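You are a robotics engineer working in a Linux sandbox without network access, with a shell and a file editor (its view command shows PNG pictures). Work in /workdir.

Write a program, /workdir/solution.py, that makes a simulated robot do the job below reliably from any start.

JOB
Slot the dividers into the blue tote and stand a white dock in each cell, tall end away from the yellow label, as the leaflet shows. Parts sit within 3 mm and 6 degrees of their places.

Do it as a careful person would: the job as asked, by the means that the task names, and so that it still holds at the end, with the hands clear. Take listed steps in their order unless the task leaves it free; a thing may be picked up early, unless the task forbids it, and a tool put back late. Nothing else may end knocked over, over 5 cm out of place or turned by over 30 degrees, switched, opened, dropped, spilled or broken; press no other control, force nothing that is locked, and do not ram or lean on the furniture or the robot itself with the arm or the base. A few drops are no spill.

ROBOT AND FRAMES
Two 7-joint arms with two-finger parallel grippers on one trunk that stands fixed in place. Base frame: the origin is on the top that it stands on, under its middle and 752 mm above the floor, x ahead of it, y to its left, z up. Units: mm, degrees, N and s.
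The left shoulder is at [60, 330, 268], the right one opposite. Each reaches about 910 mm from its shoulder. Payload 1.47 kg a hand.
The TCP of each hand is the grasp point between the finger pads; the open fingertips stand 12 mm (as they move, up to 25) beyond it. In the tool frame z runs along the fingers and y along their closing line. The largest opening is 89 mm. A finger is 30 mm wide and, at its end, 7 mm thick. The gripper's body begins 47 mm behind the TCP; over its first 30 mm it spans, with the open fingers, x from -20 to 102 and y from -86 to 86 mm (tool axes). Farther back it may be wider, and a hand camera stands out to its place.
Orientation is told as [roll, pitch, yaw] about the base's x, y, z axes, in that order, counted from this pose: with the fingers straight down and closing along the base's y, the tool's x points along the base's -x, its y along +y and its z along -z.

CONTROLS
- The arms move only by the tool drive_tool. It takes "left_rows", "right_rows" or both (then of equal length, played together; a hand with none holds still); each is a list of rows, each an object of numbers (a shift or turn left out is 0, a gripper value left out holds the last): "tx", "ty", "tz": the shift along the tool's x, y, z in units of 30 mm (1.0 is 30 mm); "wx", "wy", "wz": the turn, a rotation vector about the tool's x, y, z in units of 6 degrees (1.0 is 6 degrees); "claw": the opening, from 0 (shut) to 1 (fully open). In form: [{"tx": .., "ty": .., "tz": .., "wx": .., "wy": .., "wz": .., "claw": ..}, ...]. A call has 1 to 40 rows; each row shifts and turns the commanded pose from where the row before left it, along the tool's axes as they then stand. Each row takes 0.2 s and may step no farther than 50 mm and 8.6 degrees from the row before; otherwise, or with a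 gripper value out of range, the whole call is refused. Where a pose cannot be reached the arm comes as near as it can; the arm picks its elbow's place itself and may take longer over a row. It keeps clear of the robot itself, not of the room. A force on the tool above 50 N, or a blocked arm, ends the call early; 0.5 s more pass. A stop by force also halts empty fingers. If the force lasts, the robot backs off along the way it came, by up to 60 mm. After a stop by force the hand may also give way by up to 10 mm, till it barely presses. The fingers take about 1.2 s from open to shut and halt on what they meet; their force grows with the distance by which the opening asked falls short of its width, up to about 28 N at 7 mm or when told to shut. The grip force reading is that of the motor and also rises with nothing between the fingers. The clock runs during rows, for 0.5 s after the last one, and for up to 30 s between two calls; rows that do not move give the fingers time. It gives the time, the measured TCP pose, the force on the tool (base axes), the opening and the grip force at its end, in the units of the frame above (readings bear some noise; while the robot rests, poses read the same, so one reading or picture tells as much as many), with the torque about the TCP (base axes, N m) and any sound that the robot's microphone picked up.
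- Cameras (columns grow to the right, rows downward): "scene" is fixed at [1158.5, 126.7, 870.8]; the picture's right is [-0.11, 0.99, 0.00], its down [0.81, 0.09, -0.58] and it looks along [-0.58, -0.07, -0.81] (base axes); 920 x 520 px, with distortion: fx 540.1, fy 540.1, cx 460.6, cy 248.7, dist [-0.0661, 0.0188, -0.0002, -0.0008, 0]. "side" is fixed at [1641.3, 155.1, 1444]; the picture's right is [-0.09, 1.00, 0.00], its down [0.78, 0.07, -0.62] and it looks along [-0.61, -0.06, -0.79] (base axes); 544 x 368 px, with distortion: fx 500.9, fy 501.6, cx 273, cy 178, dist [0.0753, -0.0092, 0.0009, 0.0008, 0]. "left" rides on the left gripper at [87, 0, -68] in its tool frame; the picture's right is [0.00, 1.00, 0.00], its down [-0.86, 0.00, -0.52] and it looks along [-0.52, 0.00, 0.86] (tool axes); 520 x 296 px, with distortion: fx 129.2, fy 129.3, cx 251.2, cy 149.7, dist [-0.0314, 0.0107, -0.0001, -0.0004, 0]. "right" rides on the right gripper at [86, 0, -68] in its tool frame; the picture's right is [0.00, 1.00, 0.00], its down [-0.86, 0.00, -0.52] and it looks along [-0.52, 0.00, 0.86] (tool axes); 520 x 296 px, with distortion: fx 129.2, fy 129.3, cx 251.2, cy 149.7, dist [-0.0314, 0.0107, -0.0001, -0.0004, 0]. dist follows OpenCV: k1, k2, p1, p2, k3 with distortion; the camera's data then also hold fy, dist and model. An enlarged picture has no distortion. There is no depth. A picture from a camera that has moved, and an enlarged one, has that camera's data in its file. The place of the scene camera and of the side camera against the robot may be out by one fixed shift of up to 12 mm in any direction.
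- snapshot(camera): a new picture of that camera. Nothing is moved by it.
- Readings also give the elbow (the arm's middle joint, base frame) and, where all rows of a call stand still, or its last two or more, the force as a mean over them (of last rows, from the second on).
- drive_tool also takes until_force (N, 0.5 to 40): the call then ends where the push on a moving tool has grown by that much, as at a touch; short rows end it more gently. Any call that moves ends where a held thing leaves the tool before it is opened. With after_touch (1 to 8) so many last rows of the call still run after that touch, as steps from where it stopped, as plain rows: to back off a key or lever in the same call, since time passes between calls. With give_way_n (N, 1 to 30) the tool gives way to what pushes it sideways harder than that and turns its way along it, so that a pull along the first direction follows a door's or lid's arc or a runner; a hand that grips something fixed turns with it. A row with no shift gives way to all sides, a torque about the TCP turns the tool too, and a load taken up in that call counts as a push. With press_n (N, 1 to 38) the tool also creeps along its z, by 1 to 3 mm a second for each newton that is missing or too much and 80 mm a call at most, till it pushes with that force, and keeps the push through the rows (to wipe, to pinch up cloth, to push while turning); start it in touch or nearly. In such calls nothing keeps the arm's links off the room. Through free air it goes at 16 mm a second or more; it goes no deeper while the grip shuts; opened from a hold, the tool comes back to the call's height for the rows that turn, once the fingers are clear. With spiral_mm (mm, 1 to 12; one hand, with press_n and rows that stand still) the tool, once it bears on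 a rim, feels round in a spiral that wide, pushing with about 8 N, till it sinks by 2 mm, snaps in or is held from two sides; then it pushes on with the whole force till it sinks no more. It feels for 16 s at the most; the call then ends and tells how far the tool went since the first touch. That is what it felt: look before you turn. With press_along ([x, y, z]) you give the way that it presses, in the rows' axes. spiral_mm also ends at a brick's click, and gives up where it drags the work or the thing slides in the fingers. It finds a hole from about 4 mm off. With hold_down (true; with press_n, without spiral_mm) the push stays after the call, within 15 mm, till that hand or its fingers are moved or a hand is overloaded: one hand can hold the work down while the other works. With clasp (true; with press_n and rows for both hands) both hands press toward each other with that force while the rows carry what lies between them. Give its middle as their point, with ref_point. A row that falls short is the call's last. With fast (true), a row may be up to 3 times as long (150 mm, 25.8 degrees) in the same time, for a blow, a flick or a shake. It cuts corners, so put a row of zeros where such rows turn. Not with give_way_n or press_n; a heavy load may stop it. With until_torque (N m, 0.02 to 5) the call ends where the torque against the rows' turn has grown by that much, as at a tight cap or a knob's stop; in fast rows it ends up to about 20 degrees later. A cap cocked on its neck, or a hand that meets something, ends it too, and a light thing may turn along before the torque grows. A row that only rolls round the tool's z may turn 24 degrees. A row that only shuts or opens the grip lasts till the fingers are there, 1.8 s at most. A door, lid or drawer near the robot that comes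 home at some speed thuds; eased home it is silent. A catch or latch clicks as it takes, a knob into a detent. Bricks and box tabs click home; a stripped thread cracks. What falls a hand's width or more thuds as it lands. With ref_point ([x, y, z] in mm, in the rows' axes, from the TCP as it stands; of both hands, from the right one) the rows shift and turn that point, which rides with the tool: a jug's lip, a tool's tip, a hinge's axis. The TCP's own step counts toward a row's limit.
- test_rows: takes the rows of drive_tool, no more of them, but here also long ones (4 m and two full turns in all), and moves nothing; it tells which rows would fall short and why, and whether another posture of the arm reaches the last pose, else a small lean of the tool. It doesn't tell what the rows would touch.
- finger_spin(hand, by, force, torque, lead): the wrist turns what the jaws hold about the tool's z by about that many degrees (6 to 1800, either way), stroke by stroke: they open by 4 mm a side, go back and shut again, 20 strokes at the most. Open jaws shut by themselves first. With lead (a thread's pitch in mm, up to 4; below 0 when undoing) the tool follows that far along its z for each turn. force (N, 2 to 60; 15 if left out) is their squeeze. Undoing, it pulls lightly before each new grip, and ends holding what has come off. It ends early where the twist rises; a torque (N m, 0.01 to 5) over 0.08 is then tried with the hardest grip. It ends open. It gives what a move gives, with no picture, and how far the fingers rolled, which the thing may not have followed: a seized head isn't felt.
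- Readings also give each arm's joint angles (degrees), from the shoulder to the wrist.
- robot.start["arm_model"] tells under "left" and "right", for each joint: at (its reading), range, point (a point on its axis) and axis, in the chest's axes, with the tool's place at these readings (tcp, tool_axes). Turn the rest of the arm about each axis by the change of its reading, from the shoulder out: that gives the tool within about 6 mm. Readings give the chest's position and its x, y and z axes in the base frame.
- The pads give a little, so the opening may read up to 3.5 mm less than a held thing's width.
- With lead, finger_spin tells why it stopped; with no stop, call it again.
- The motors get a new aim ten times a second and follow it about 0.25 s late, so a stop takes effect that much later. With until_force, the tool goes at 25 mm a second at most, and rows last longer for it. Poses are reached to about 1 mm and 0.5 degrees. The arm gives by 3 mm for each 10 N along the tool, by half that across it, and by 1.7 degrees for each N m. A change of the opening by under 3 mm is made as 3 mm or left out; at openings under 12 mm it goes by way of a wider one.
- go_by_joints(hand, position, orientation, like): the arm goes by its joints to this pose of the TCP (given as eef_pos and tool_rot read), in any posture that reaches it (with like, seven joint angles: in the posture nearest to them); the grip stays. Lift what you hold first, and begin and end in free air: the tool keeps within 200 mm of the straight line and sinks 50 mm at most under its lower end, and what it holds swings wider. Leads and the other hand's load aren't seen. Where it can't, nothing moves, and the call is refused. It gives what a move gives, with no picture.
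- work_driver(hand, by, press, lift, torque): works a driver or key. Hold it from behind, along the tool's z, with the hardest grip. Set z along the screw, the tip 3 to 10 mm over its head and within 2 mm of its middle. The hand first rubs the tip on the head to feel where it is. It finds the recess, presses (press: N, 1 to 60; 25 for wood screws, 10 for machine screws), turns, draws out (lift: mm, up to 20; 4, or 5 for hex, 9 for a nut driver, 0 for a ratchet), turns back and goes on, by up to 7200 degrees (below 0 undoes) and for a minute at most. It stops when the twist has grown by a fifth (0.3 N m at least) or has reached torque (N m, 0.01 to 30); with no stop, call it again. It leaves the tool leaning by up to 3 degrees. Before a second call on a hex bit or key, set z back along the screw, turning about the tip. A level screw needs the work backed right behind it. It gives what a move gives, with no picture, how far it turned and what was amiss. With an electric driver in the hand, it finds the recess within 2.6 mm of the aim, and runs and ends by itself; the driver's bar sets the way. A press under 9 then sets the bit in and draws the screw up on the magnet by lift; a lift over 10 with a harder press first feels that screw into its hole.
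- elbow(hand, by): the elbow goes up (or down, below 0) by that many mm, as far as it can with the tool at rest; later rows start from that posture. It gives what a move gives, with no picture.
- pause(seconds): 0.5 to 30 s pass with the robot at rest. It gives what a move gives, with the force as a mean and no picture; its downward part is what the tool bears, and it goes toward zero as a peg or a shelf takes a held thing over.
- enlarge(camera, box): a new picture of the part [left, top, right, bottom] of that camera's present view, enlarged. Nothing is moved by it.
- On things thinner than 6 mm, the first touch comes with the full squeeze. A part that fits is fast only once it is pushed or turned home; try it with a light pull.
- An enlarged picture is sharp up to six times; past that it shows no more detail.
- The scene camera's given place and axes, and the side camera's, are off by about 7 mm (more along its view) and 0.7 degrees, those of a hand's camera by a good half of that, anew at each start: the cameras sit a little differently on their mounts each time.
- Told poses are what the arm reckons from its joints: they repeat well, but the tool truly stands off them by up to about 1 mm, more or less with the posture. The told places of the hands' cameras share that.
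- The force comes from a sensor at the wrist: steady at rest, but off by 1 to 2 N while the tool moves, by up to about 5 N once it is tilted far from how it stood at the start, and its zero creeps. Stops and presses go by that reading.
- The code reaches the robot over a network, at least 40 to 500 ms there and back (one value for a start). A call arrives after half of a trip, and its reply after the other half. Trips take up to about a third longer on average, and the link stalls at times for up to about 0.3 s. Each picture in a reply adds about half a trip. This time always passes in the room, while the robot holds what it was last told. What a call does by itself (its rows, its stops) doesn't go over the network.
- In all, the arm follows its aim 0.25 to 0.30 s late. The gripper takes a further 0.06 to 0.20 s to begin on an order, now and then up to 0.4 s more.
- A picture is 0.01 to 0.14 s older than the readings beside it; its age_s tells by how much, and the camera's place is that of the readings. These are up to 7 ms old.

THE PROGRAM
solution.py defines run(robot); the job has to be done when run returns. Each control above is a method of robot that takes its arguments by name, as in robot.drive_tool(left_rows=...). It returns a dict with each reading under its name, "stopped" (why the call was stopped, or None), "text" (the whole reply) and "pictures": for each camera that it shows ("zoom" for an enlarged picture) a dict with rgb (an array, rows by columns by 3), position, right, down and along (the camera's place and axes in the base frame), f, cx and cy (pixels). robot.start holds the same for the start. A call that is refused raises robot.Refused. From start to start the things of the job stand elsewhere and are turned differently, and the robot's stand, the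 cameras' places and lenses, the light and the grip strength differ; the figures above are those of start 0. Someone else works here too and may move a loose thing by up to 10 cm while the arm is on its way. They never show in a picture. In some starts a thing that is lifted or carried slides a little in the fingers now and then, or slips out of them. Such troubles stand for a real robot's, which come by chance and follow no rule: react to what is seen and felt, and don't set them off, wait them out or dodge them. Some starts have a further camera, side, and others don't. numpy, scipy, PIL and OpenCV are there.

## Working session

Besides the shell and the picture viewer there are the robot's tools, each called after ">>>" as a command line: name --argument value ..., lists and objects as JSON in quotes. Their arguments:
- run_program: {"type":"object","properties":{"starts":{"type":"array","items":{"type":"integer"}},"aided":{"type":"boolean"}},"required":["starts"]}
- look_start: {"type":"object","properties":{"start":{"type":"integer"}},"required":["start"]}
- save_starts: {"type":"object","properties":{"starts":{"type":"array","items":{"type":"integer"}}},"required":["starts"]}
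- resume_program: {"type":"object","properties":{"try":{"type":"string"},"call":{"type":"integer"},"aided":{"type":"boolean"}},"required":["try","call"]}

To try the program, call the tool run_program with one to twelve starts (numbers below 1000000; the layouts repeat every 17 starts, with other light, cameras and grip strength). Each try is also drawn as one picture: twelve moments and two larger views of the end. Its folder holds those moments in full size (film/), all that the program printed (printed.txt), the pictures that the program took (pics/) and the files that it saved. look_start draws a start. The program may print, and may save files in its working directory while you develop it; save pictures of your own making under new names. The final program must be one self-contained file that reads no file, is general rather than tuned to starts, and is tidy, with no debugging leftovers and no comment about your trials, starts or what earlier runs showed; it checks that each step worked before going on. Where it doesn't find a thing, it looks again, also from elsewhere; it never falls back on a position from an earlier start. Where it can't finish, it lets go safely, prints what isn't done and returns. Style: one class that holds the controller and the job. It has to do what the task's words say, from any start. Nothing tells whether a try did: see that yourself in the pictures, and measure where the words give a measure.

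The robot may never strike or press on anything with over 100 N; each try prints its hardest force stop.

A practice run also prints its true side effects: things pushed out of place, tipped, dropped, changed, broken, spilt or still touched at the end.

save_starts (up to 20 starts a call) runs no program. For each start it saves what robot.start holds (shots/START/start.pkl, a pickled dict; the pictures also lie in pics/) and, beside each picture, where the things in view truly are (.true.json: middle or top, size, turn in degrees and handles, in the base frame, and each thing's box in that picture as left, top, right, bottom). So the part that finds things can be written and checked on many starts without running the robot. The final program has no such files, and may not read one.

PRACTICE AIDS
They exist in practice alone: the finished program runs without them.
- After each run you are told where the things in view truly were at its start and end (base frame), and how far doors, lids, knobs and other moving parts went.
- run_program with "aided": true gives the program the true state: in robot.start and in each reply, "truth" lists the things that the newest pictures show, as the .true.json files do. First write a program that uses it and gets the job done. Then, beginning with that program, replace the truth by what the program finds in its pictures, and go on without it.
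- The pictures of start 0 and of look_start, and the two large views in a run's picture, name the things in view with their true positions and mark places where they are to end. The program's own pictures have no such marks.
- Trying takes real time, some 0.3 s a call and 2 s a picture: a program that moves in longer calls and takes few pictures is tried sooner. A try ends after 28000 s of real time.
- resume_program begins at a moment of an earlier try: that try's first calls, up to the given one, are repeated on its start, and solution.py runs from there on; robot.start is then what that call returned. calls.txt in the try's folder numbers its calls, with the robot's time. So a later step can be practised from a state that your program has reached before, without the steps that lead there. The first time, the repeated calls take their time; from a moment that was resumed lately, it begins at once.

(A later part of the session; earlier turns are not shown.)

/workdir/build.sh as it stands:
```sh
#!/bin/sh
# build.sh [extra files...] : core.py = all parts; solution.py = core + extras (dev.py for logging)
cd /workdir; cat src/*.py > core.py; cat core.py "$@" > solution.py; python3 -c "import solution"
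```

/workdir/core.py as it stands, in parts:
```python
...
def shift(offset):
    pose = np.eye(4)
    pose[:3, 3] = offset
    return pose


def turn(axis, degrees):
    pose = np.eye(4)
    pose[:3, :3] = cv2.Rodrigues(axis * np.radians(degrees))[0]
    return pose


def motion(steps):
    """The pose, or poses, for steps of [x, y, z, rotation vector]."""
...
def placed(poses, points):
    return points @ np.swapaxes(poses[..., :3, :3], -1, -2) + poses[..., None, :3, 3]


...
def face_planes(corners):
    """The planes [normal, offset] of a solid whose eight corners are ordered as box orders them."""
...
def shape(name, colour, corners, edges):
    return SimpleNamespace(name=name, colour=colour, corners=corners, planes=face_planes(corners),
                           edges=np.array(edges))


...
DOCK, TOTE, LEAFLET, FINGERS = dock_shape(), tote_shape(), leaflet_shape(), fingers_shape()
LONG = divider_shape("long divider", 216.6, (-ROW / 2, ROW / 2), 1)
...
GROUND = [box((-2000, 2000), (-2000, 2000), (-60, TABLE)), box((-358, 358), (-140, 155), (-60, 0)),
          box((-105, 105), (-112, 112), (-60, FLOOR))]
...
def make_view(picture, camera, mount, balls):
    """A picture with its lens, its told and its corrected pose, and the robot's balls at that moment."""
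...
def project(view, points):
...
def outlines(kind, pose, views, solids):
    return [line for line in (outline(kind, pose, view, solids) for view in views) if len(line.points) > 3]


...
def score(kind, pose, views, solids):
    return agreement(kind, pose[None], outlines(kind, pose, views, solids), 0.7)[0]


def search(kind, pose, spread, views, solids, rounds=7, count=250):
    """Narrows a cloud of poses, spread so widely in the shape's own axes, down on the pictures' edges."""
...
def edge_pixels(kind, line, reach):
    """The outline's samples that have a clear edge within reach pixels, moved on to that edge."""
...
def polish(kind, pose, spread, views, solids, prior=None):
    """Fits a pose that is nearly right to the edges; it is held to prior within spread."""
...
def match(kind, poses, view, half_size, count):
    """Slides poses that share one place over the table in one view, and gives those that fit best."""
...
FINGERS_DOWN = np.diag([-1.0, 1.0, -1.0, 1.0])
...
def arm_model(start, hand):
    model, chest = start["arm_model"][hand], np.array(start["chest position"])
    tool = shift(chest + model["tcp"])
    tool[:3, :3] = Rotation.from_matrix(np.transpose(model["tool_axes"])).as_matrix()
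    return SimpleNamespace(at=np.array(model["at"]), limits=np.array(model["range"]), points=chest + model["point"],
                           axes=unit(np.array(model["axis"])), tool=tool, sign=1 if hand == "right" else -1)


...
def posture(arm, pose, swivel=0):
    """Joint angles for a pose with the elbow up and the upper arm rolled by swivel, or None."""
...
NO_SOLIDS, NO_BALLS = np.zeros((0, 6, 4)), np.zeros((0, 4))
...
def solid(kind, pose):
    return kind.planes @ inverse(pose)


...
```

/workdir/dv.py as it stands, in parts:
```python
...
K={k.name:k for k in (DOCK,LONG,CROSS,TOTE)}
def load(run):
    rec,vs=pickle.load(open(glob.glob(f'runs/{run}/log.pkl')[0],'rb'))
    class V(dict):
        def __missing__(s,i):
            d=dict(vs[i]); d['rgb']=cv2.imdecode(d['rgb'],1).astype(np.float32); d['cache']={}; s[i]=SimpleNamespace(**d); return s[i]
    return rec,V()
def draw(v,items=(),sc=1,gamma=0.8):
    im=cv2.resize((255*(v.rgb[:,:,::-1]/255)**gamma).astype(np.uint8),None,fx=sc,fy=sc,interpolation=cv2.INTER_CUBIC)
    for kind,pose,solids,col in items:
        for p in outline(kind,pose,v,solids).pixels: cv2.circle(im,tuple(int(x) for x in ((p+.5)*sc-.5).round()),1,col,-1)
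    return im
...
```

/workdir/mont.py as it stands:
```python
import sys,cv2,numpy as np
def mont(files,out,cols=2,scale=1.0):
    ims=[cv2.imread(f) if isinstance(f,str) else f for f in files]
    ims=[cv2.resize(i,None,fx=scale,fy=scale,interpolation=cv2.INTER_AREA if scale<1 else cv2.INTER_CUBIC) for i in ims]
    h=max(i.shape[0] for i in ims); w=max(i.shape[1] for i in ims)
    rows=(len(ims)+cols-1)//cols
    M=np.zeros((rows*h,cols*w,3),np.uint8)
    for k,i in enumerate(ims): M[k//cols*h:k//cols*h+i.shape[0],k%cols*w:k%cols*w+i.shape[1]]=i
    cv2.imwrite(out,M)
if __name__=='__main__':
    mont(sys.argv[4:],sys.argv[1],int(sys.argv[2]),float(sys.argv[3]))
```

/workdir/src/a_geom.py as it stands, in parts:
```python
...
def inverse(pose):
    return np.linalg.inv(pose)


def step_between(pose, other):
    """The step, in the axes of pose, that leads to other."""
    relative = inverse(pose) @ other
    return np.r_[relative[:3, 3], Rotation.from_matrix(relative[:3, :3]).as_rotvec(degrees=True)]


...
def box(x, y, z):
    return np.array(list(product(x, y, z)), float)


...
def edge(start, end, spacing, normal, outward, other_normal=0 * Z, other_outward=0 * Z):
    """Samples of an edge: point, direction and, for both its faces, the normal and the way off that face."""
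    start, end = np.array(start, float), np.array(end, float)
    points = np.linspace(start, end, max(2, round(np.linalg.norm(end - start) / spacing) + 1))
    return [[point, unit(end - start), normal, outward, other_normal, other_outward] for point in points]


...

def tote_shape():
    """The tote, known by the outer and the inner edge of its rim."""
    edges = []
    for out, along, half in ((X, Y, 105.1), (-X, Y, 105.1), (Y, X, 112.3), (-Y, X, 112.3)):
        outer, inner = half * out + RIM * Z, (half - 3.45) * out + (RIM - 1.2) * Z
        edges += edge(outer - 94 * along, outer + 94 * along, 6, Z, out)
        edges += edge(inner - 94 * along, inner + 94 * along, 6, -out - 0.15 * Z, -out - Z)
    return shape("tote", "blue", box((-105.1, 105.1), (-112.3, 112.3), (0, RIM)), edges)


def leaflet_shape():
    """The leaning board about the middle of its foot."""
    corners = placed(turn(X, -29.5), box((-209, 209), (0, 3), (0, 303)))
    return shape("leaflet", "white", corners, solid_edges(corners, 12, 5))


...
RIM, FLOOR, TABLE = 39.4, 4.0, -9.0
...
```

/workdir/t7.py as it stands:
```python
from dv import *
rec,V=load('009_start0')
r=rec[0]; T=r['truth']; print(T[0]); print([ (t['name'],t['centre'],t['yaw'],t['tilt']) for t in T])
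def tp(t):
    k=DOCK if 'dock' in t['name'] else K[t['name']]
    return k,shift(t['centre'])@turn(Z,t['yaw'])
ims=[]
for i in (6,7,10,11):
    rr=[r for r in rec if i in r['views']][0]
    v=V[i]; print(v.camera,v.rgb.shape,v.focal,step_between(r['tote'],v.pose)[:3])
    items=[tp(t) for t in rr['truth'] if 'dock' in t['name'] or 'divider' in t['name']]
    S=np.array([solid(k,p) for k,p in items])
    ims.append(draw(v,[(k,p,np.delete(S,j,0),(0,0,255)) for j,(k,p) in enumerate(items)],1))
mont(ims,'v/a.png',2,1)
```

View /workdir/v/a.png

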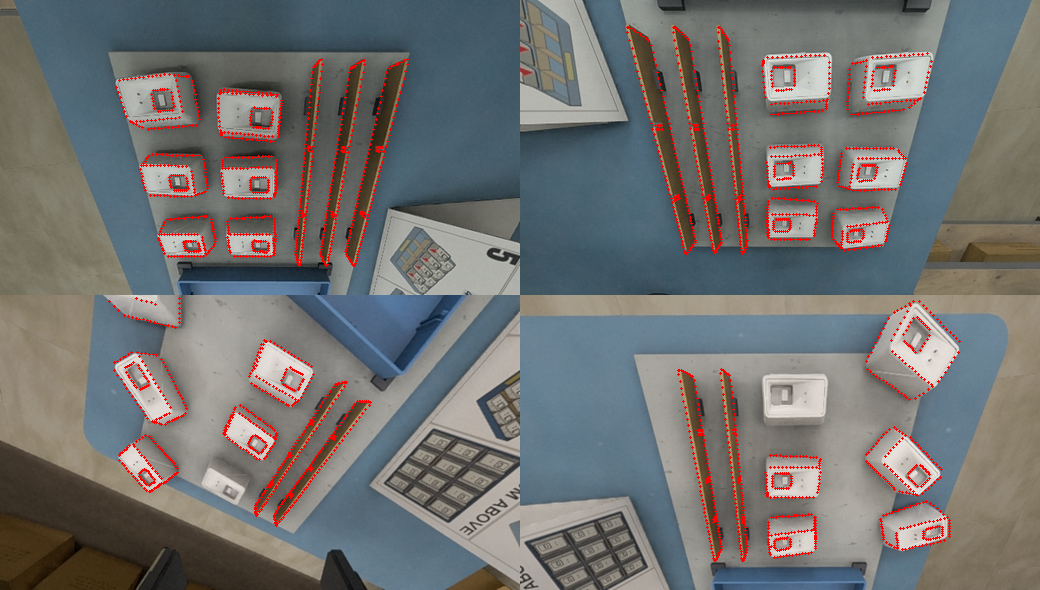

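```bash
cd /workdir && sed -i 's/for i in (6,7,10,11)/for i in (8,9,12,13)/; s/ims.append(draw(v,\(.*\),1))/ims.append(draw(v,\1,640\/v.rgb.shape[1]))/' t7.py && python3 t7.py | tail -4; ls runs/008_start20 runs/008_start20/pics | head -80 | tr '\n' ' '; python3 - <<'E'
import pickle
d=pickle.load(open('/workdir/runs/008_start20/log.pkl','rb'))
print(type(d), len(d))
for x in (d if isinstance(d,list) else d.items()):
    print(type(x), x[0] if isinstance(x,tuple) else (x.get('tag'),list(x.keys())) , end=' | ')
    break
E
cat m3.py | head -80
```

```text
scene (518, 920, 3) [1627.7 1627.7] [ 444.5 -384.   843. ]
side (371, 544, 3) [1706.3 1706.3] [ 853.5 -646.6 1428.7]
scene (518, 920, 3) [1019.8 1019.8] [ 444.5 -384.   843. ]
side (371, 544, 3) [1353.1 1353.1] [ 853.5 -646.6 1428.7]
runs/008_start20: calls.txt film film.png log.pkl log.txt pics printed.txt solution.py  runs/008_start20/pics: 000_left.json 000_left.png 000_right.json 000_right.png 000_scene.json 000_scene.png 000_side.json 000_side.png 005_zoom.json 005_zoom.png 007_zoom.json 007_zoom.png 010_zoom.json 010_zoom.png 012_zoom.json 012_zoom.png 014_zoom.json 014_zoom.png 017_zoom.json 017_zoom.png 019_zoom.json 019_zoom.png 022_zoom.json 022_zoom.png 024_zoom.json 024_zoom.png 027_zoom.json 027_zoom.png 029_zoom.json 029_zoom.png 031_zoom.json 031_zoom.png 034_zoom.json 034_zoom.png 035_zoom.json 035_zoom.png 036_scene.json 036_scene.png 040_scene.json 040_scene.png 043_scene.json 043_scene.png 045_scene.json 045_scene.png 047_scene.json 047_scene.png 048_zoom.json 048_zoom.png 049_zoom.json 049_zoom.png 050_zoom.json 050_zoom.png 054_scene.json 054_scene.png 057_scene.json 057_scene.png 058_scene.json 058_scene.png 061_scene.json 061_scene.png 064_scene.json 064_scene.png 066_scene.json 066_scene.png 068_scene.json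 068_scene.png 069_zoom.json 069_zoom.png 070_zoom.json <class 'list'> 47
<class 'dict'> ('cal', ['tag', 'cam', 'box', 'pic', 'st']) | from m1 import *
from mont import mont
def rrect(w0,w1,y0,y1,z0,z1,r,n=14):
    c=np.array([[-w0,y0,z0],[w0,y0,z0],[w1,y1,z1],[-w1,y1,z1]]); P=[];T=[];N=[]
    for i in range(4):
        a,b=c[i],c[(i+1)%4]; l=np.linalg.norm(b-a); t=(b-a)/l
        for s in np.linspace(r,l-r,n): P.append(a+t*s);T.append(t);N.append([t[1],-t[0],0])
    return np.array(P),np.array(T),np.array(N),c[[0,1,2,3,0]]
ids=[32,34,36,38,40,42,49]
def model(p):
    t=rrect(*p[4:10],4); b=rrect(22,22,-33,33,p[10],p[10],6); k=rrect(p[11],p[11],*p[12:16],3,6)
    P,T,N=[np.vstack([t[i],b[i],k[i]*(-1 if i==2 else 1)]) for i in range(3)]
    R=Rz(p[3]); return P@R.T+p[:3],T@R.T,N@R.T,np.r_[[0]*56,[1]*56,[2]*24],[l@R.T+p[:3] for l in (t[3],b[3],k[3])]
p=np.r_[666.6,-287,0,1,16.3,15.2,-28.5,28,38.5,49,3,7.5,3,23,40,44,np.zeros(3*len(ids))]
for reach in (6,4,3,3,2):
    M=[];P,T,N,kind,_=model(p)
    for j,i in enumerate(ids):
        v=V[i];k=x[sl[v.cam]]; Pj=P+p[16+3*j:19+3*j]
        m,n,g,ok=edges(v,k,v.img.mean(2),Pj,T,N,reach)
        d=campose(v,k)[0]-P
        ok&=(g>3)&((kind!=1)|((d*N).sum(1)/d[:,2]>.1)); M.append((v,k,m[ok],n[ok],ok))
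    def res(p):
        P=model(p)[0]
        return [((project(v,k,P[ok]+p[16+3*j:19+3*j])-m)*n).sum(1) for j,(v,k,m,n,ok) in enumerate(M)]
    p=least_squares(lambda p:np.concatenate(res(p)+[p[16:]*(20 if reach>3 else 4),[p[2]*100]]),p,loss='cauchy' if reach<4 else 'soft_l1',f_scale=.8).x
print(p[:16]);print(p[16:].reshape(-1,3).T); print([round(float(np.median(abs(r))),2) for r in res(p)])
mont([draw(V[i],x[sl[V[i].cam]],[l+p[16+3*j:19+3*j] for l in model(p)[4]],1.5 if i!=49 else 1)[:444,150:650] for j,i in enumerate(ids)],'v/a.png',4,.9)
def tri(obs):
    A=np.zeros((3,3));b=np.zeros(3);ls=[]
    for i,uv in obs:
        o,d=ray(V[i],x[sl[V[i].cam]],uv); o=o-p[16+3*ids.index(i):][:3]; M=np.eye(3)-np.outer(d[0],d[0]); A+=M;b+=M@o; ls.append((M,o))
    P=np.linalg.solve(A,b); return Rz(p[3]).T@(P-p[:3]),np.array([np.linalg.norm(M@(P-o)) for M,o in ls])
print(tri([(32,(250,200)),(34,(243,214)),(36,(285,189)),(38,(291,191)),(42,(271,141)),(49,(422,166))]))
print(tri([(32,(269,200)),(34,(268,214)),(36,(285,174)),(38,(291,163)),(42,(243,141)),(49,(440,182))]))
print('leaf foot',hit(V[55],[(300,298),(587,481),(702,405)],2,-48))
print('leaf top',hit(V[55],[(414,54)],0,-195),hit(V[55],[(751,186)],0,220))
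```

View /workdir/v/a.png

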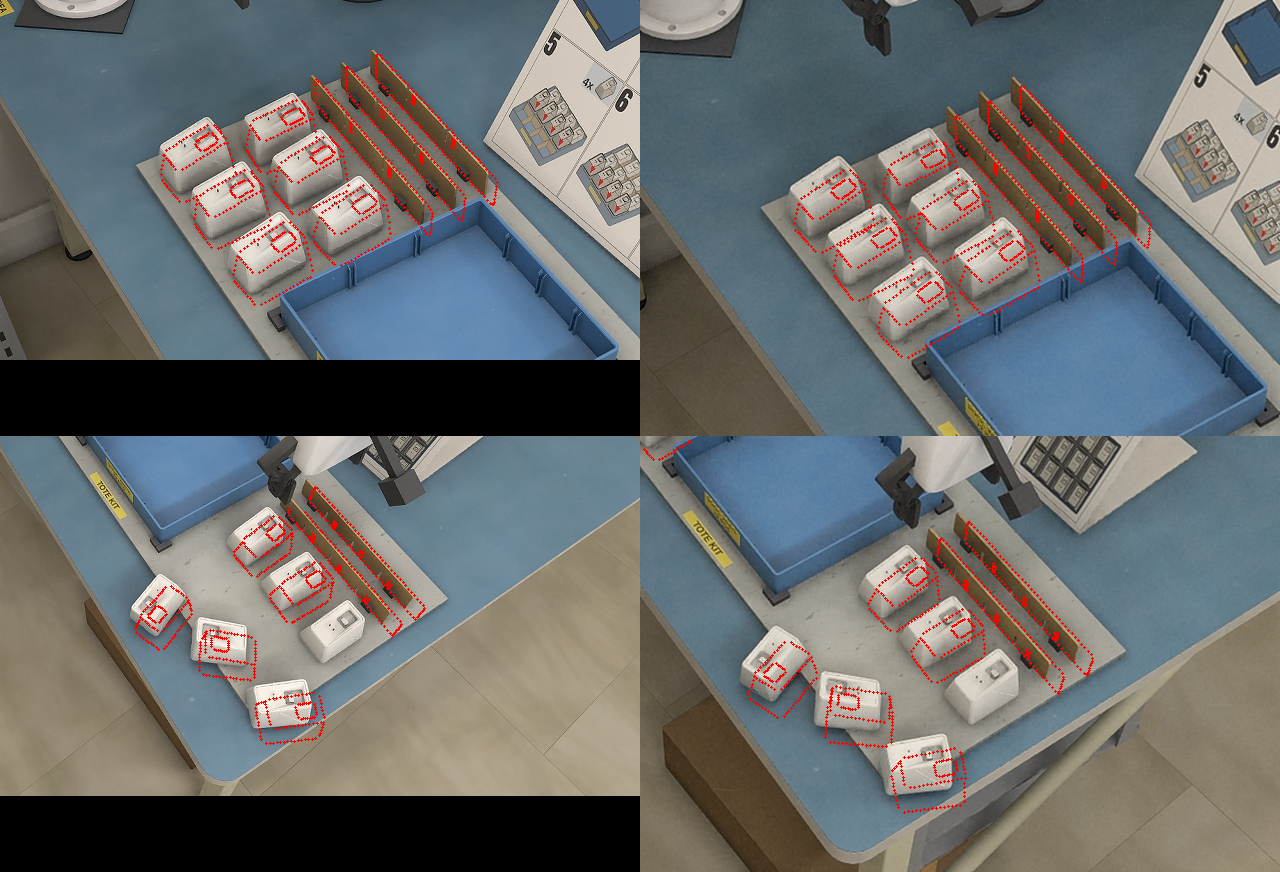

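```bash
cd /workdir && cat > t8.py <<'E'
from dv import *
rec,V=load('009_start0'); F=rec[0]['tote']
ims=[]
for i in (4,5,2,3):
    v=V[i]
    if i<4:
        v.pose=v.told@motion([2.2,2.8,-6.7,.1,0,-.1])
    ims.append(draw(v,[(TOTE,F,NO_SOLIDS,(0,0,255))],640/v.rgb.shape[1])[:400])
mont(ims,'v/a.png',2,1)
E
python3 t8.py; ls runs/009_start0/pics | head -40 | tr '\n' ' '
```

```text
000_left.json 000_left.png 000_right.json 000_right.png 000_scene.json 000_scene.png 000_side.json 000_side.png 003_zoom.json 003_zoom.png 009_zoom.json 009_zoom.png 010_scene.json 010_scene.png 011_side.json 011_side.png 012_left.json 012_left.png 013_right.json 013_right.png 018_zoom.json 018_zoom.png 019_zoom.json 019_zoom.png 023_zoom.json 023_zoom.png 024_zoom.json 024_zoom.png 025_zoom.json 025_zoom.png 026_zoom.json 026_zoom.png 035_zoom.json 035_zoom.png 039_zoom.json 039_zoom.png 040_zoom.json 040_zoom.png 041_zoom.json 041_zoom.png 
```

View /workdir/v/a.png

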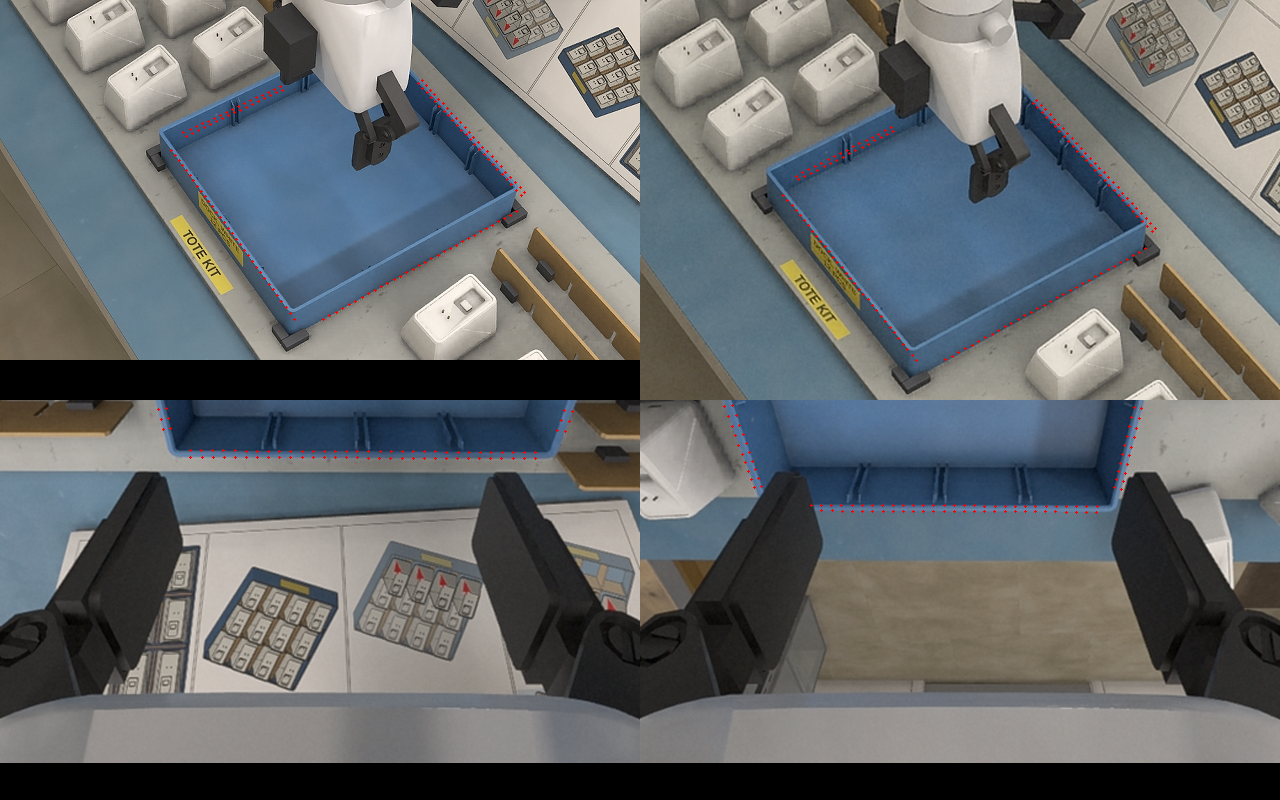

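```bash
cd /workdir && cat > t8.py <<'E'
from dv import *
rec,V=load('009_start0'); F=rec[0]['tote']
def tp(t): return shift(t['centre'])@turn(Z,t['yaw'])
ims=[]
for n in (487,488):
    r=rec[n]; t=min((t for t in r['truth'] if t['name']==r['kind']),key=lambda t:np.linalg.norm(t['centre']-r['out'][:3,3]))
    for i in r['views']:
        v=V[i]
        ims.append(draw(v,[(LONG,tp(t),r['solids'],(0,0,255))],640/v.rgb.shape[1])[:400])
mont(ims,'v/a.png',2,1)
E
python3 t8.py; grep -h TRUTH runs/008_start*/log.txt | head -5 | cut -c1-250; grep -c . runs/008_start*/log.txt
```

```text
TRUTH before 0 16 [260.0, -131.0, 22.0] 0.0 0 rel [  28. -240.   64.] 88.8 34.8
TRUTH hover 0 16 [260.0, -131.0, 22.0] 0.0 0 rel [ -0.  -0. 113.] 22.3 40.1
TRUTH shut 0 16 [260.0, -131.0, 22.0] 0.0 0 rel [-0. -0. 25.] 2.3 42.8
TRUTH lifted 0 16 [259.0, -131.0, 110.0] 0.0 0 rel [-1.  0. 25.] 2.3 44.6
TRUTH carried 0 16 [449.0, -197.0, 110.0] 90.0 0 rel [-2. -0. 25.] 2.3 47.7
runs/008_start105/log.txt:249
runs/008_start122/log.txt:249
runs/008_start139/log.txt:249
runs/008_start20/log.txt:249
runs/008_start37/log.txt:249
runs/008_start54/log.txt:249
runs/008_start71/log.txt:249
runs/008_start88/log.txt:249
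```

View /workdir/v/a.png

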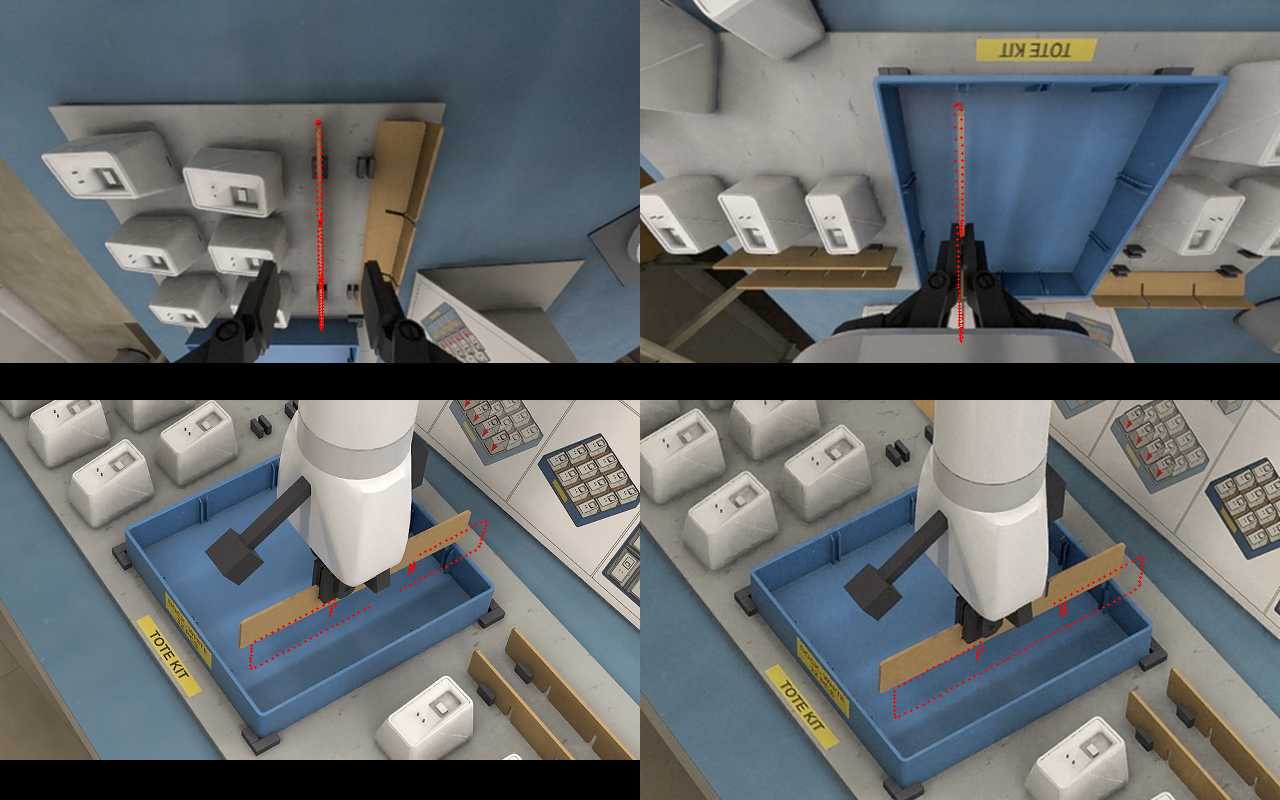

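```bash
cd /workdir && python3 - <<'E'
import re
p='src/a_geom.py'; s=open(p).read()
a=s.index('def tote_shape'); b=s.index('def leaflet_shape')
s=s[:a]+'''def tote_shape():
    """The tote, known by the outer and the inner edge of its rim and by its foot."""
    edges = []
    for out, along, half in ((X, Y, 105.1), (-X, Y, 105.1), (Y, X, 112.3), (-Y, X, 112.3)):
        outer, inner = half * out + RIM * Z, (half - 3.45) * out + (RIM - 1.2) * Z
        edges += edge(outer - 94 * along, outer + 94 * along, 6, Z, out)
        edges += edge(inner - 94 * along, inner + 94 * along, 6, -out - 0.15 * Z, -out - Z)
        edges += edge(half * out - 80 * along, half * out + 80 * along, 6, out - 0.15 * Z, out - Z)
    return shape("tote", "blue", box((-105.1, 105.1), (-112.3, 112.3), (0, RIM)), edges)


'''+s[b:]
open(p,'w').write(s)
E
./build.sh dev.py; cat > t8.py <<'E'
from dv import *
rec,V=load('009_start0'); F=rec[0]['tote']
ims=[]
for i in (4,5):
    v=V[i]; v.pose=v.told
    P=match(TOTE,np.array([F@turn(Z,a) for a in (-1.5,0,1.5)]),v,200,1)[0]; print(step_between(F,P))
    P=search(TOTE,P,[3,3,3,.3,.3,1],[v],NO_SOLIDS); print(step_between(F,P),score(TOTE,P,[v],NO_SOLIDS))
    for _ in range(3):
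        P=polish(TOTE,P,[14,14,14,.5,.5,.5],[v],NO_SOLIDS,F); print(step_between(F,P),score(TOTE,P,[v],NO_SOLIDS))
    v.pose=F@inverse(P)@v.pose; print('mount',step_between(v.told,v.pose).round(3).tolist())
    im=draw(v,[(TOTE,F,NO_SOLIDS,(0,0,255))],1800/v.rgb.shape[1]); ims.append(im[330:1120,330:1550])
mont(ims,'v/a.png',1,.8)
E
python3 t8.py
```

```text
[10.6  7.  -0.  -0.   0.  -0. ]
[16.6  5.3 15.1  1.1  0.1 -0.4] 0.67192710091303
[17.6  4.6 16.5  0.8 -0.4 -0.3] 0.6771230429788171
[17.6  4.6 16.4  0.8 -0.4 -0.3] 0.6771212087413435
[17.6  4.6 16.4  0.8 -0.4 -0.3] 0.6771212087410999
mount [3.046, -2.313, 19.413, -0.068, -0.893, 0.253]
[-8.1 -3.8  0.  -0.   0.  -0. ]
[-3.9 -5.7  7.4  0.5  0.1  0.2] 0.6585004237049268
[-2.5 -7.1 11.   0.4  0.2  0.4] 0.6427827455906476
[-2.5 -7.1 11.   0.4  0.2  0.4] 0.6428317477947695
[-2.5 -7.1 11.   0.4  0.2  0.4] 0.6428317477980089
mount [5.032, -8.281, 9.982, -0.419, 0.079, 0.433]
```

View /workdir/v/a.png

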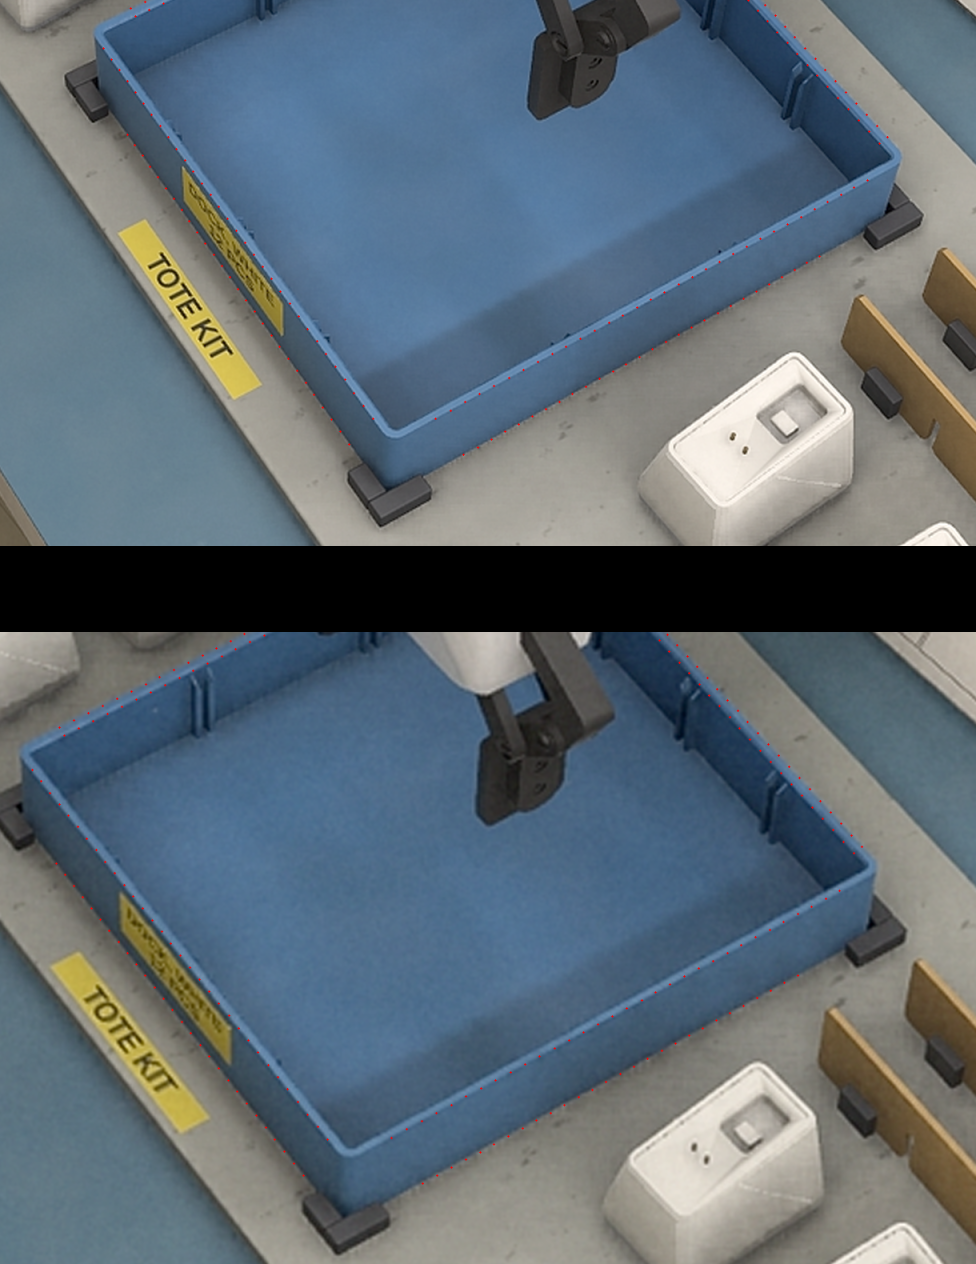

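```bash
cd /workdir && cat > t8.py <<'E'
from dv import *
rec,V=load('009_start0'); F=rec[0]['tote']
M={'scene':[3.046, -2.313, 19.413, -0.068, -0.893, 0.253],'side':[5.032, -8.281, 9.982, -0.419, 0.079, 0.433]}
for i in (8,9,12,13): V[i].pose=V[i].told@motion(M[V[i].camera])
def tp(t):
    k=DOCK if 'dock' in t['name'] else K[t['name']]
    return k,shift(t['centre'])@turn(Z,t['yaw'])
items=[tp(t) for t in rec[0]['truth'] if t['tilt'] in(0,180)]
G=np.array([face_planes(c) for c in GROUND])@inverse(F)
S=np.array([solid(k,p) for k,p in items])
for j,(k,p) in enumerate(items):
    so=np.vstack([G,np.delete(S,j,0)]); ids=(6,7,8,9) if step_between(F,p)[0]<0 else (10,11,12,13)
    out=[]
    for i in ids:
        q=polish(k,search(k,p,[2,2,0,0,0,1],[V[i]],so),[3,3,0,0,0,2],[V[i]],so,p); out.append('%s %.2f'%(step_between(p,q)[[0,1,5]],score(k,q,[V[i]],so)))
    vs=[V[i] for i in ids]; q=polish(k,search(k,p,[2,2,2,2,2,1],vs,so),[3,3,3,3,3,2],vs,so,p)
    print(k.name[:5],*out,'ALL',step_between(p,q),'%.2f'%score(k,q,vs,so))
E
python3 t8.py
```

```text
long  [-1.3  0.7  0.2] 0.65 [2.  0.8 0.1] 0.67 [1.3 0.2 0.1] 0.55 [2.1 0.5 0.2] 0.58 ALL [ 1.9  0.8 -1.1 -1.2 -0.6  0. ] 0.63
long  [-1.6  0.7  0.1] 0.70 [1.8 1.  0.1] 0.70 [2.6 0.1 0.3] 0.59 [3.6 0.3 0.6] 0.59 ALL [-0.5  2.1 -3.6 -1.4 -0.9 -0.1] 0.63
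long  [-1.2 -0.1  0.2] 0.69 [2.1 0.2 0.2] 0.70 [ 2.9 -0.9  0.1] 0.64 [ 3.5 -1.7 -0.2] 0.62 ALL [-0.9  1.5 -6.6  0.4 -0.7  0. ] 0.64
cross [0.  1.4 0.2] 0.61 [-0.6  1.1  0.1] 0.60 [-0.2  0.3  0.2] 0.67 [0.4 0.4 0.5] 0.64 ALL [-0.5  0.4 -3.5  4.8 -0.4  0.1] 0.66
cross [0.5 0.7 0.4] 0.64 [-0.3  0.3  0. ] 0.65 [ 0.4 -0.7  0.2] 0.70 [ 0.7 -0.7  0.1] 0.66 ALL [-0.2  0.3 -4.4  4.1 -0.3  0.1] 0.70
dock [-1.4 -0.8 -0.9] 0.55 [ 1.7 -1.4 -0.5] 0.63 [ 0.5 -0.4 -0.5] 0.42 [ 0.1 -0.2 -1.7] 0.47 ALL [ 1.3 -0.9  1.3 -0.3  0.6 -0.5] 0.50
dock [-1.2 -0.2 -0.7] 0.68 [ 1.8  0.2 -0.3] 0.71 [1.  0.7 0.3] 0.44 [ 0.6  0.9 -1.1] 0.50 ALL [ 0.2  1.   1.   1.6  4.8 -0.7] 0.64
dock [-0.9  0.  -0.8] 0.70 [ 2.6  0.6 -1.4] 0.59 [ 2.1  0.8 -0.7] 0.54 [ 0.9  0.9 -2.1] 0.46 ALL [ 0.7  0.8  1.   0.8  5.4 -1.1] 0.64
dock [-1.2 -1.1 -0.4] 0.58 [ 2.  -1.3 -0.1] 0.76 [ 1.2 -1.  -1.2] 0.39 [ 0.8 -0.8 -1.3] 0.42 ALL [ 1.8 -1.6  0.9 -1.  -0.  -0.2] 0.49
dock [-0.6 -0.7 -0.5] 0.72 [ 2.5 -0.5 -1. ] 0.65 [ 2.2 -0.3 -0.5] 0.42 [ 1.8 -0.1 -1.5] 0.46 ALL [ 1.   0.   0.9  1.5  5.  -0.8] 0.66
dock [-0.9 -0.7 -0.6] 0.74 [ 2.4 -0.3 -0.3] 0.65 [ 2.7 -0.6 -0.9] 0.52 [ 1.8 -0.5 -1. ] 0.56 ALL [ 1.5 -0.4  0.6  0.5  3.9 -0.1] 0.66
dock [ 0.8 -1.1 -1. ] 0.69 [ 1.4 -1.1 -1.7] 0.72 [ 1.7 -0.1 -0.2] 0.77 [ 1.8  0.4 -0.6] 0.76 ALL [ 1.2 -0.3 -0.1  1.4  0.5 -1. ] 0.77
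dock [-0.2 -0.2 -0.1] 0.58 [-0.4 -0.5 -0.3] 0.69 [-0.7 -1.1 -1.2] 0.75 [-1.  -0.9 -1. ] 0.76 ALL [-0.7 -0.6  0.   0.8  0.3 -0.8] 0.74
dock [ 0.9 -0.1 -0.8] 0.77 [ 0.9 -0.3 -1.1] 0.53 [-0.2 -0.8 -1.9] 0.61 [ 0.  -0.8 -2. ] 0.59 ALL [-0.5  0.1  0.2  2.6  3.1 -2. ] 0.78
dock [ 0.4 -0.7  0.1] 0.73 [-0.3 -0.7 -1. ] 0.74 [-0.4 -1.4 -1.4] 0.61 [-0.3 -1.3 -1.3] 0.59 ALL [-0.4 -0.7  0.7  1.7  1.8 -0.6] 0.76
```

```bash
cd /workdir && cat > t9.py <<'E'
exec(open('t8.py').read().split('for j,(k,p) in enumerate')[0])
import core
def g(v): return np.moveaxis(v.rgb,2,0)
opts={'norm':lambda r,g,b:200*np.maximum(r-b,0)/(r+b+20),'lin':lambda r,g,b:1.5*(r-b),'clip':lambda r,g,b:1.5*np.maximum(r-b,-10),'blur':lambda r,g,b:200*(r-b)/cv2.GaussianBlur(r+b+20,(0,0),6)}
for name,f in opts.items():
  print(name)
  for i in range(6,14): V[i].cache={'tan':f(*g(V[i]))}
  for j,(k,p) in enumerate(items[:5]):
    so=np.vstack([G,np.delete(S,j,0)]); ids=(6,7,8,9) if step_between(F,p)[0]<0 else (10,11,12,13)
    vs=[V[i] for i in ids]; q=polish(k,search(k,p,[2,2,2,2,2,1],vs,so),[3,3,3,3,3,2],vs,so,p)
    b=[]
    for l in outlines(k,p,vs,so):
        e=edge_pixels(k,l,max(2,2.5*l.scale)); b.append(np.mean(((e.pixels-project(e.view,placed(p,e.points)))*e.across).sum(1))/l.scale)
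    print(k.name[:5],'ALL',step_between(p,q),'%.2f'%score(k,q,vs,so),np.array(b))
ims=[]
for i in (7,8):
    v=V[i]; c=(slice(10,270),slice(90,260)) if i==7 else (slice(60,340),slice(430,730))
    for im in (v.rgb[:,:,::-1],)+tuple(np.dstack([2*opts[n](*g(v))+60]*3) for n in('norm','lin')): ims.append(cv2.resize(np.clip(im[c],0,255).astype(np.uint8),(400,400),interpolation=cv2.INTER_CUBIC))
mont(ims,'v/a.png',3,1)
E
python3 t9.py
```

```text
norm
long  ALL [ 1.9  0.8 -1.1 -1.2 -0.6  0. ] 0.63 [ 0.1  0.2 -0.8 -0.8]
long  ALL [-0.5  2.1 -3.6 -1.4 -0.9 -0.1] 0.63 [-0.5 -0.7 -0.9 -0.9]
long  ALL [-0.9  1.5 -6.6  0.4 -0.7  0. ] 0.64 [-0.2 -0.1 -0.  -0.4]
cross ALL [-0.5  0.4 -3.5  4.8 -0.4  0.1] 0.66 [-1.2 -0.  -0.4 -0.7]
cross ALL [-0.2  0.3 -4.4  4.1 -0.3  0.1] 0.70 [-1.4 -0.5  0.2 -0. ]
lin
long  ALL [ 0.7  0.6 -1.3 -0.2 -0.3  0.1] 0.67 [-0.  -0.1  0.1  0.1]
long  ALL [-0.9  1.6 -3.1 -0.3 -0.4  0. ] 0.66 [-0.1  0.1  0.   0. ]
long  ALL [-0.3  1.8 -4.  -0.5 -0.6 -0.1] 0.68 [-0.1  0.1 -0.1  0.1]
cross ALL [-0.6  1.4 -2.8 -0.1 -0.4  0. ] 0.67 [-0.5 -0.5  0.1 -0.1]
cross ALL [-0.2  0.9 -2.7 -0.1 -0.3  0. ] 0.68 [-0.5 -0.4  0.  -0.1]
clip
long  ALL [ 1.2  0.5 -1.2 -0.2 -0.3  0. ] 0.67 [-0.  -0.1  0.1  0. ]
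long  ALL [-0.9  1.6 -3.3 -0.4 -0.6 -0. ] 0.66 [-0.1  0.1  0.  -0. ]
long  ALL [-0.3  1.7 -4.1 -0.1 -0.6 -0.1] 0.67 [-0.2 -0.1 -0.1 -0. ]
cross ALL [-0.7  1.4 -2.8 -0.1 -0.4  0. ] 0.67 [-0.5 -0.5  0.1 -0.1]
cross ALL [-0.2  1.  -2.7 -0.1 -0.3  0. ] 0.67 [-0.5 -0.4  0.  -0.1]
blur
long  ALL [ 0.4  0.6 -1.4 -0.  -0.3  0. ] 0.66 [-0.  -0.2  0.1 -0. ]
long  ALL [-0.9  1.6 -3.1 -0.1 -0.5 -0. ] 0.66 [-0.1  0.1 -0.  -0.1]
long  ALL [-0.3  1.9 -4.2 -0.2 -0.6 -0.1] 0.67 [-0.1 -0.  -0.1  0. ]
cross ALL [-0.7  1.4 -2.7  0.1 -0.4 -0. ] 0.64 [-0.6 -0.5  0.  -0.1]
cross ALL [-0.2  0.9 -2.7  0.2 -0.4 -0. ] 0.65 [-0.6 -0.5 -0.  -0.1]
```

View /workdir/v/a.png

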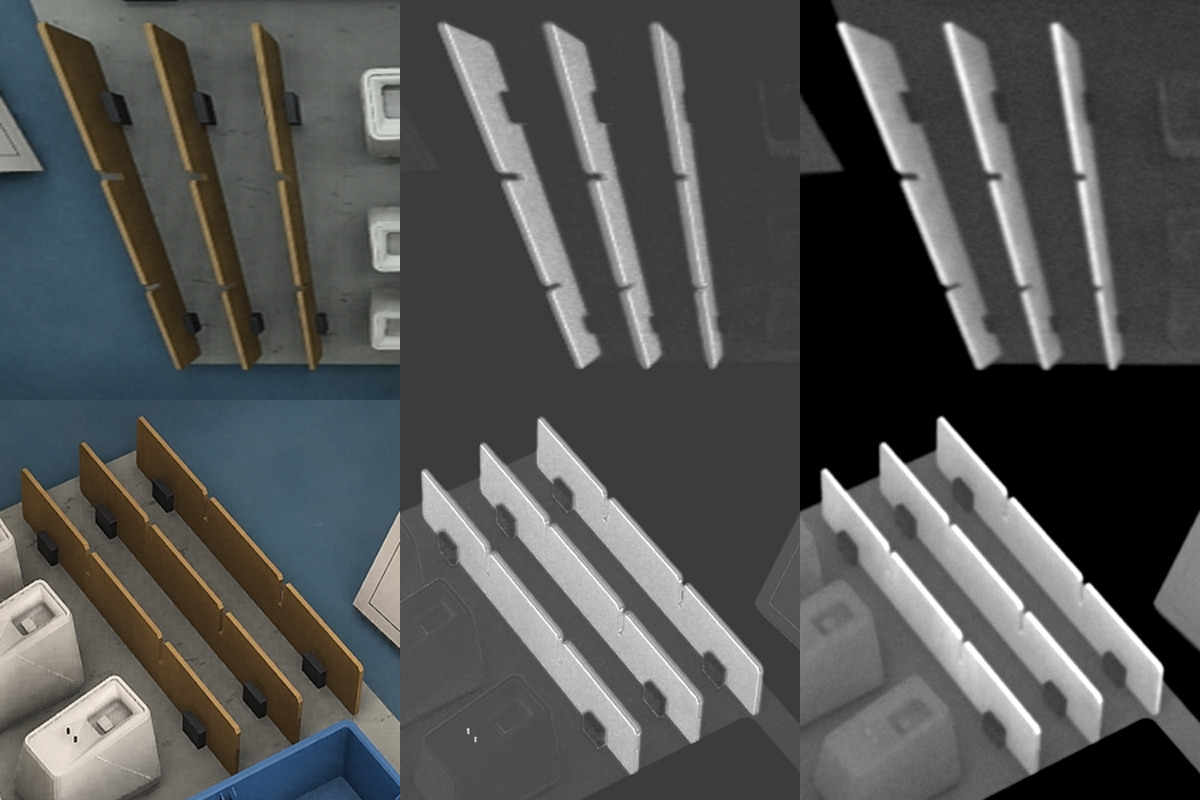

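```bash
cd /workdir
cat > t9.py <<'E'
from dv import *
L=pickle.load(open('layouts.pkl','rb'))
st=pickle.load(open(f'shots/0/start.pkl','rb')); a=arm_model(st,'right'); print(a.limits.T)
for r,z in ((240,250),(300,220),(280,250),(320,200),(260,300)):
    print(r,z,posture(a,shift(a.points[0]+[r,0,z])@FINGERS_DOWN))
ims=[]
for i in (0,3,10,13,9,5):
    st=pickle.load(open(f'shots/{i}/start.pkl','rb')); F=L[i]['F']
    v=make_view(st['pictures']['scene'],'scene',np.zeros(6),NO_BALLS); im=draw(v)
    for pts,c in (([[-602,-313,-750],[-602,-313,600]],(0,0,255)),([[-900,-225,-9],[390,-225,-9],[390,700,-9]],(0,255,0))):
        P=np.vstack([np.linspace(p,q,30) for p,q in zip(pts,pts[1:])])
        cv2.polylines(im,[project(v,placed(F,P)).astype(np.int32)],False,c,1)
    ims.append(im)
mont(ims,'v/a.png',2,.75)
E
python3 t9.py
```

```text
[[-175. -116. -175.   -3. -175.  -95. -175.]
 [ 175.  118.  175.  181.  175.  178.  175.]]
240 250 None
300 220 None
280 250 None
320 200 None
260 300 None
```

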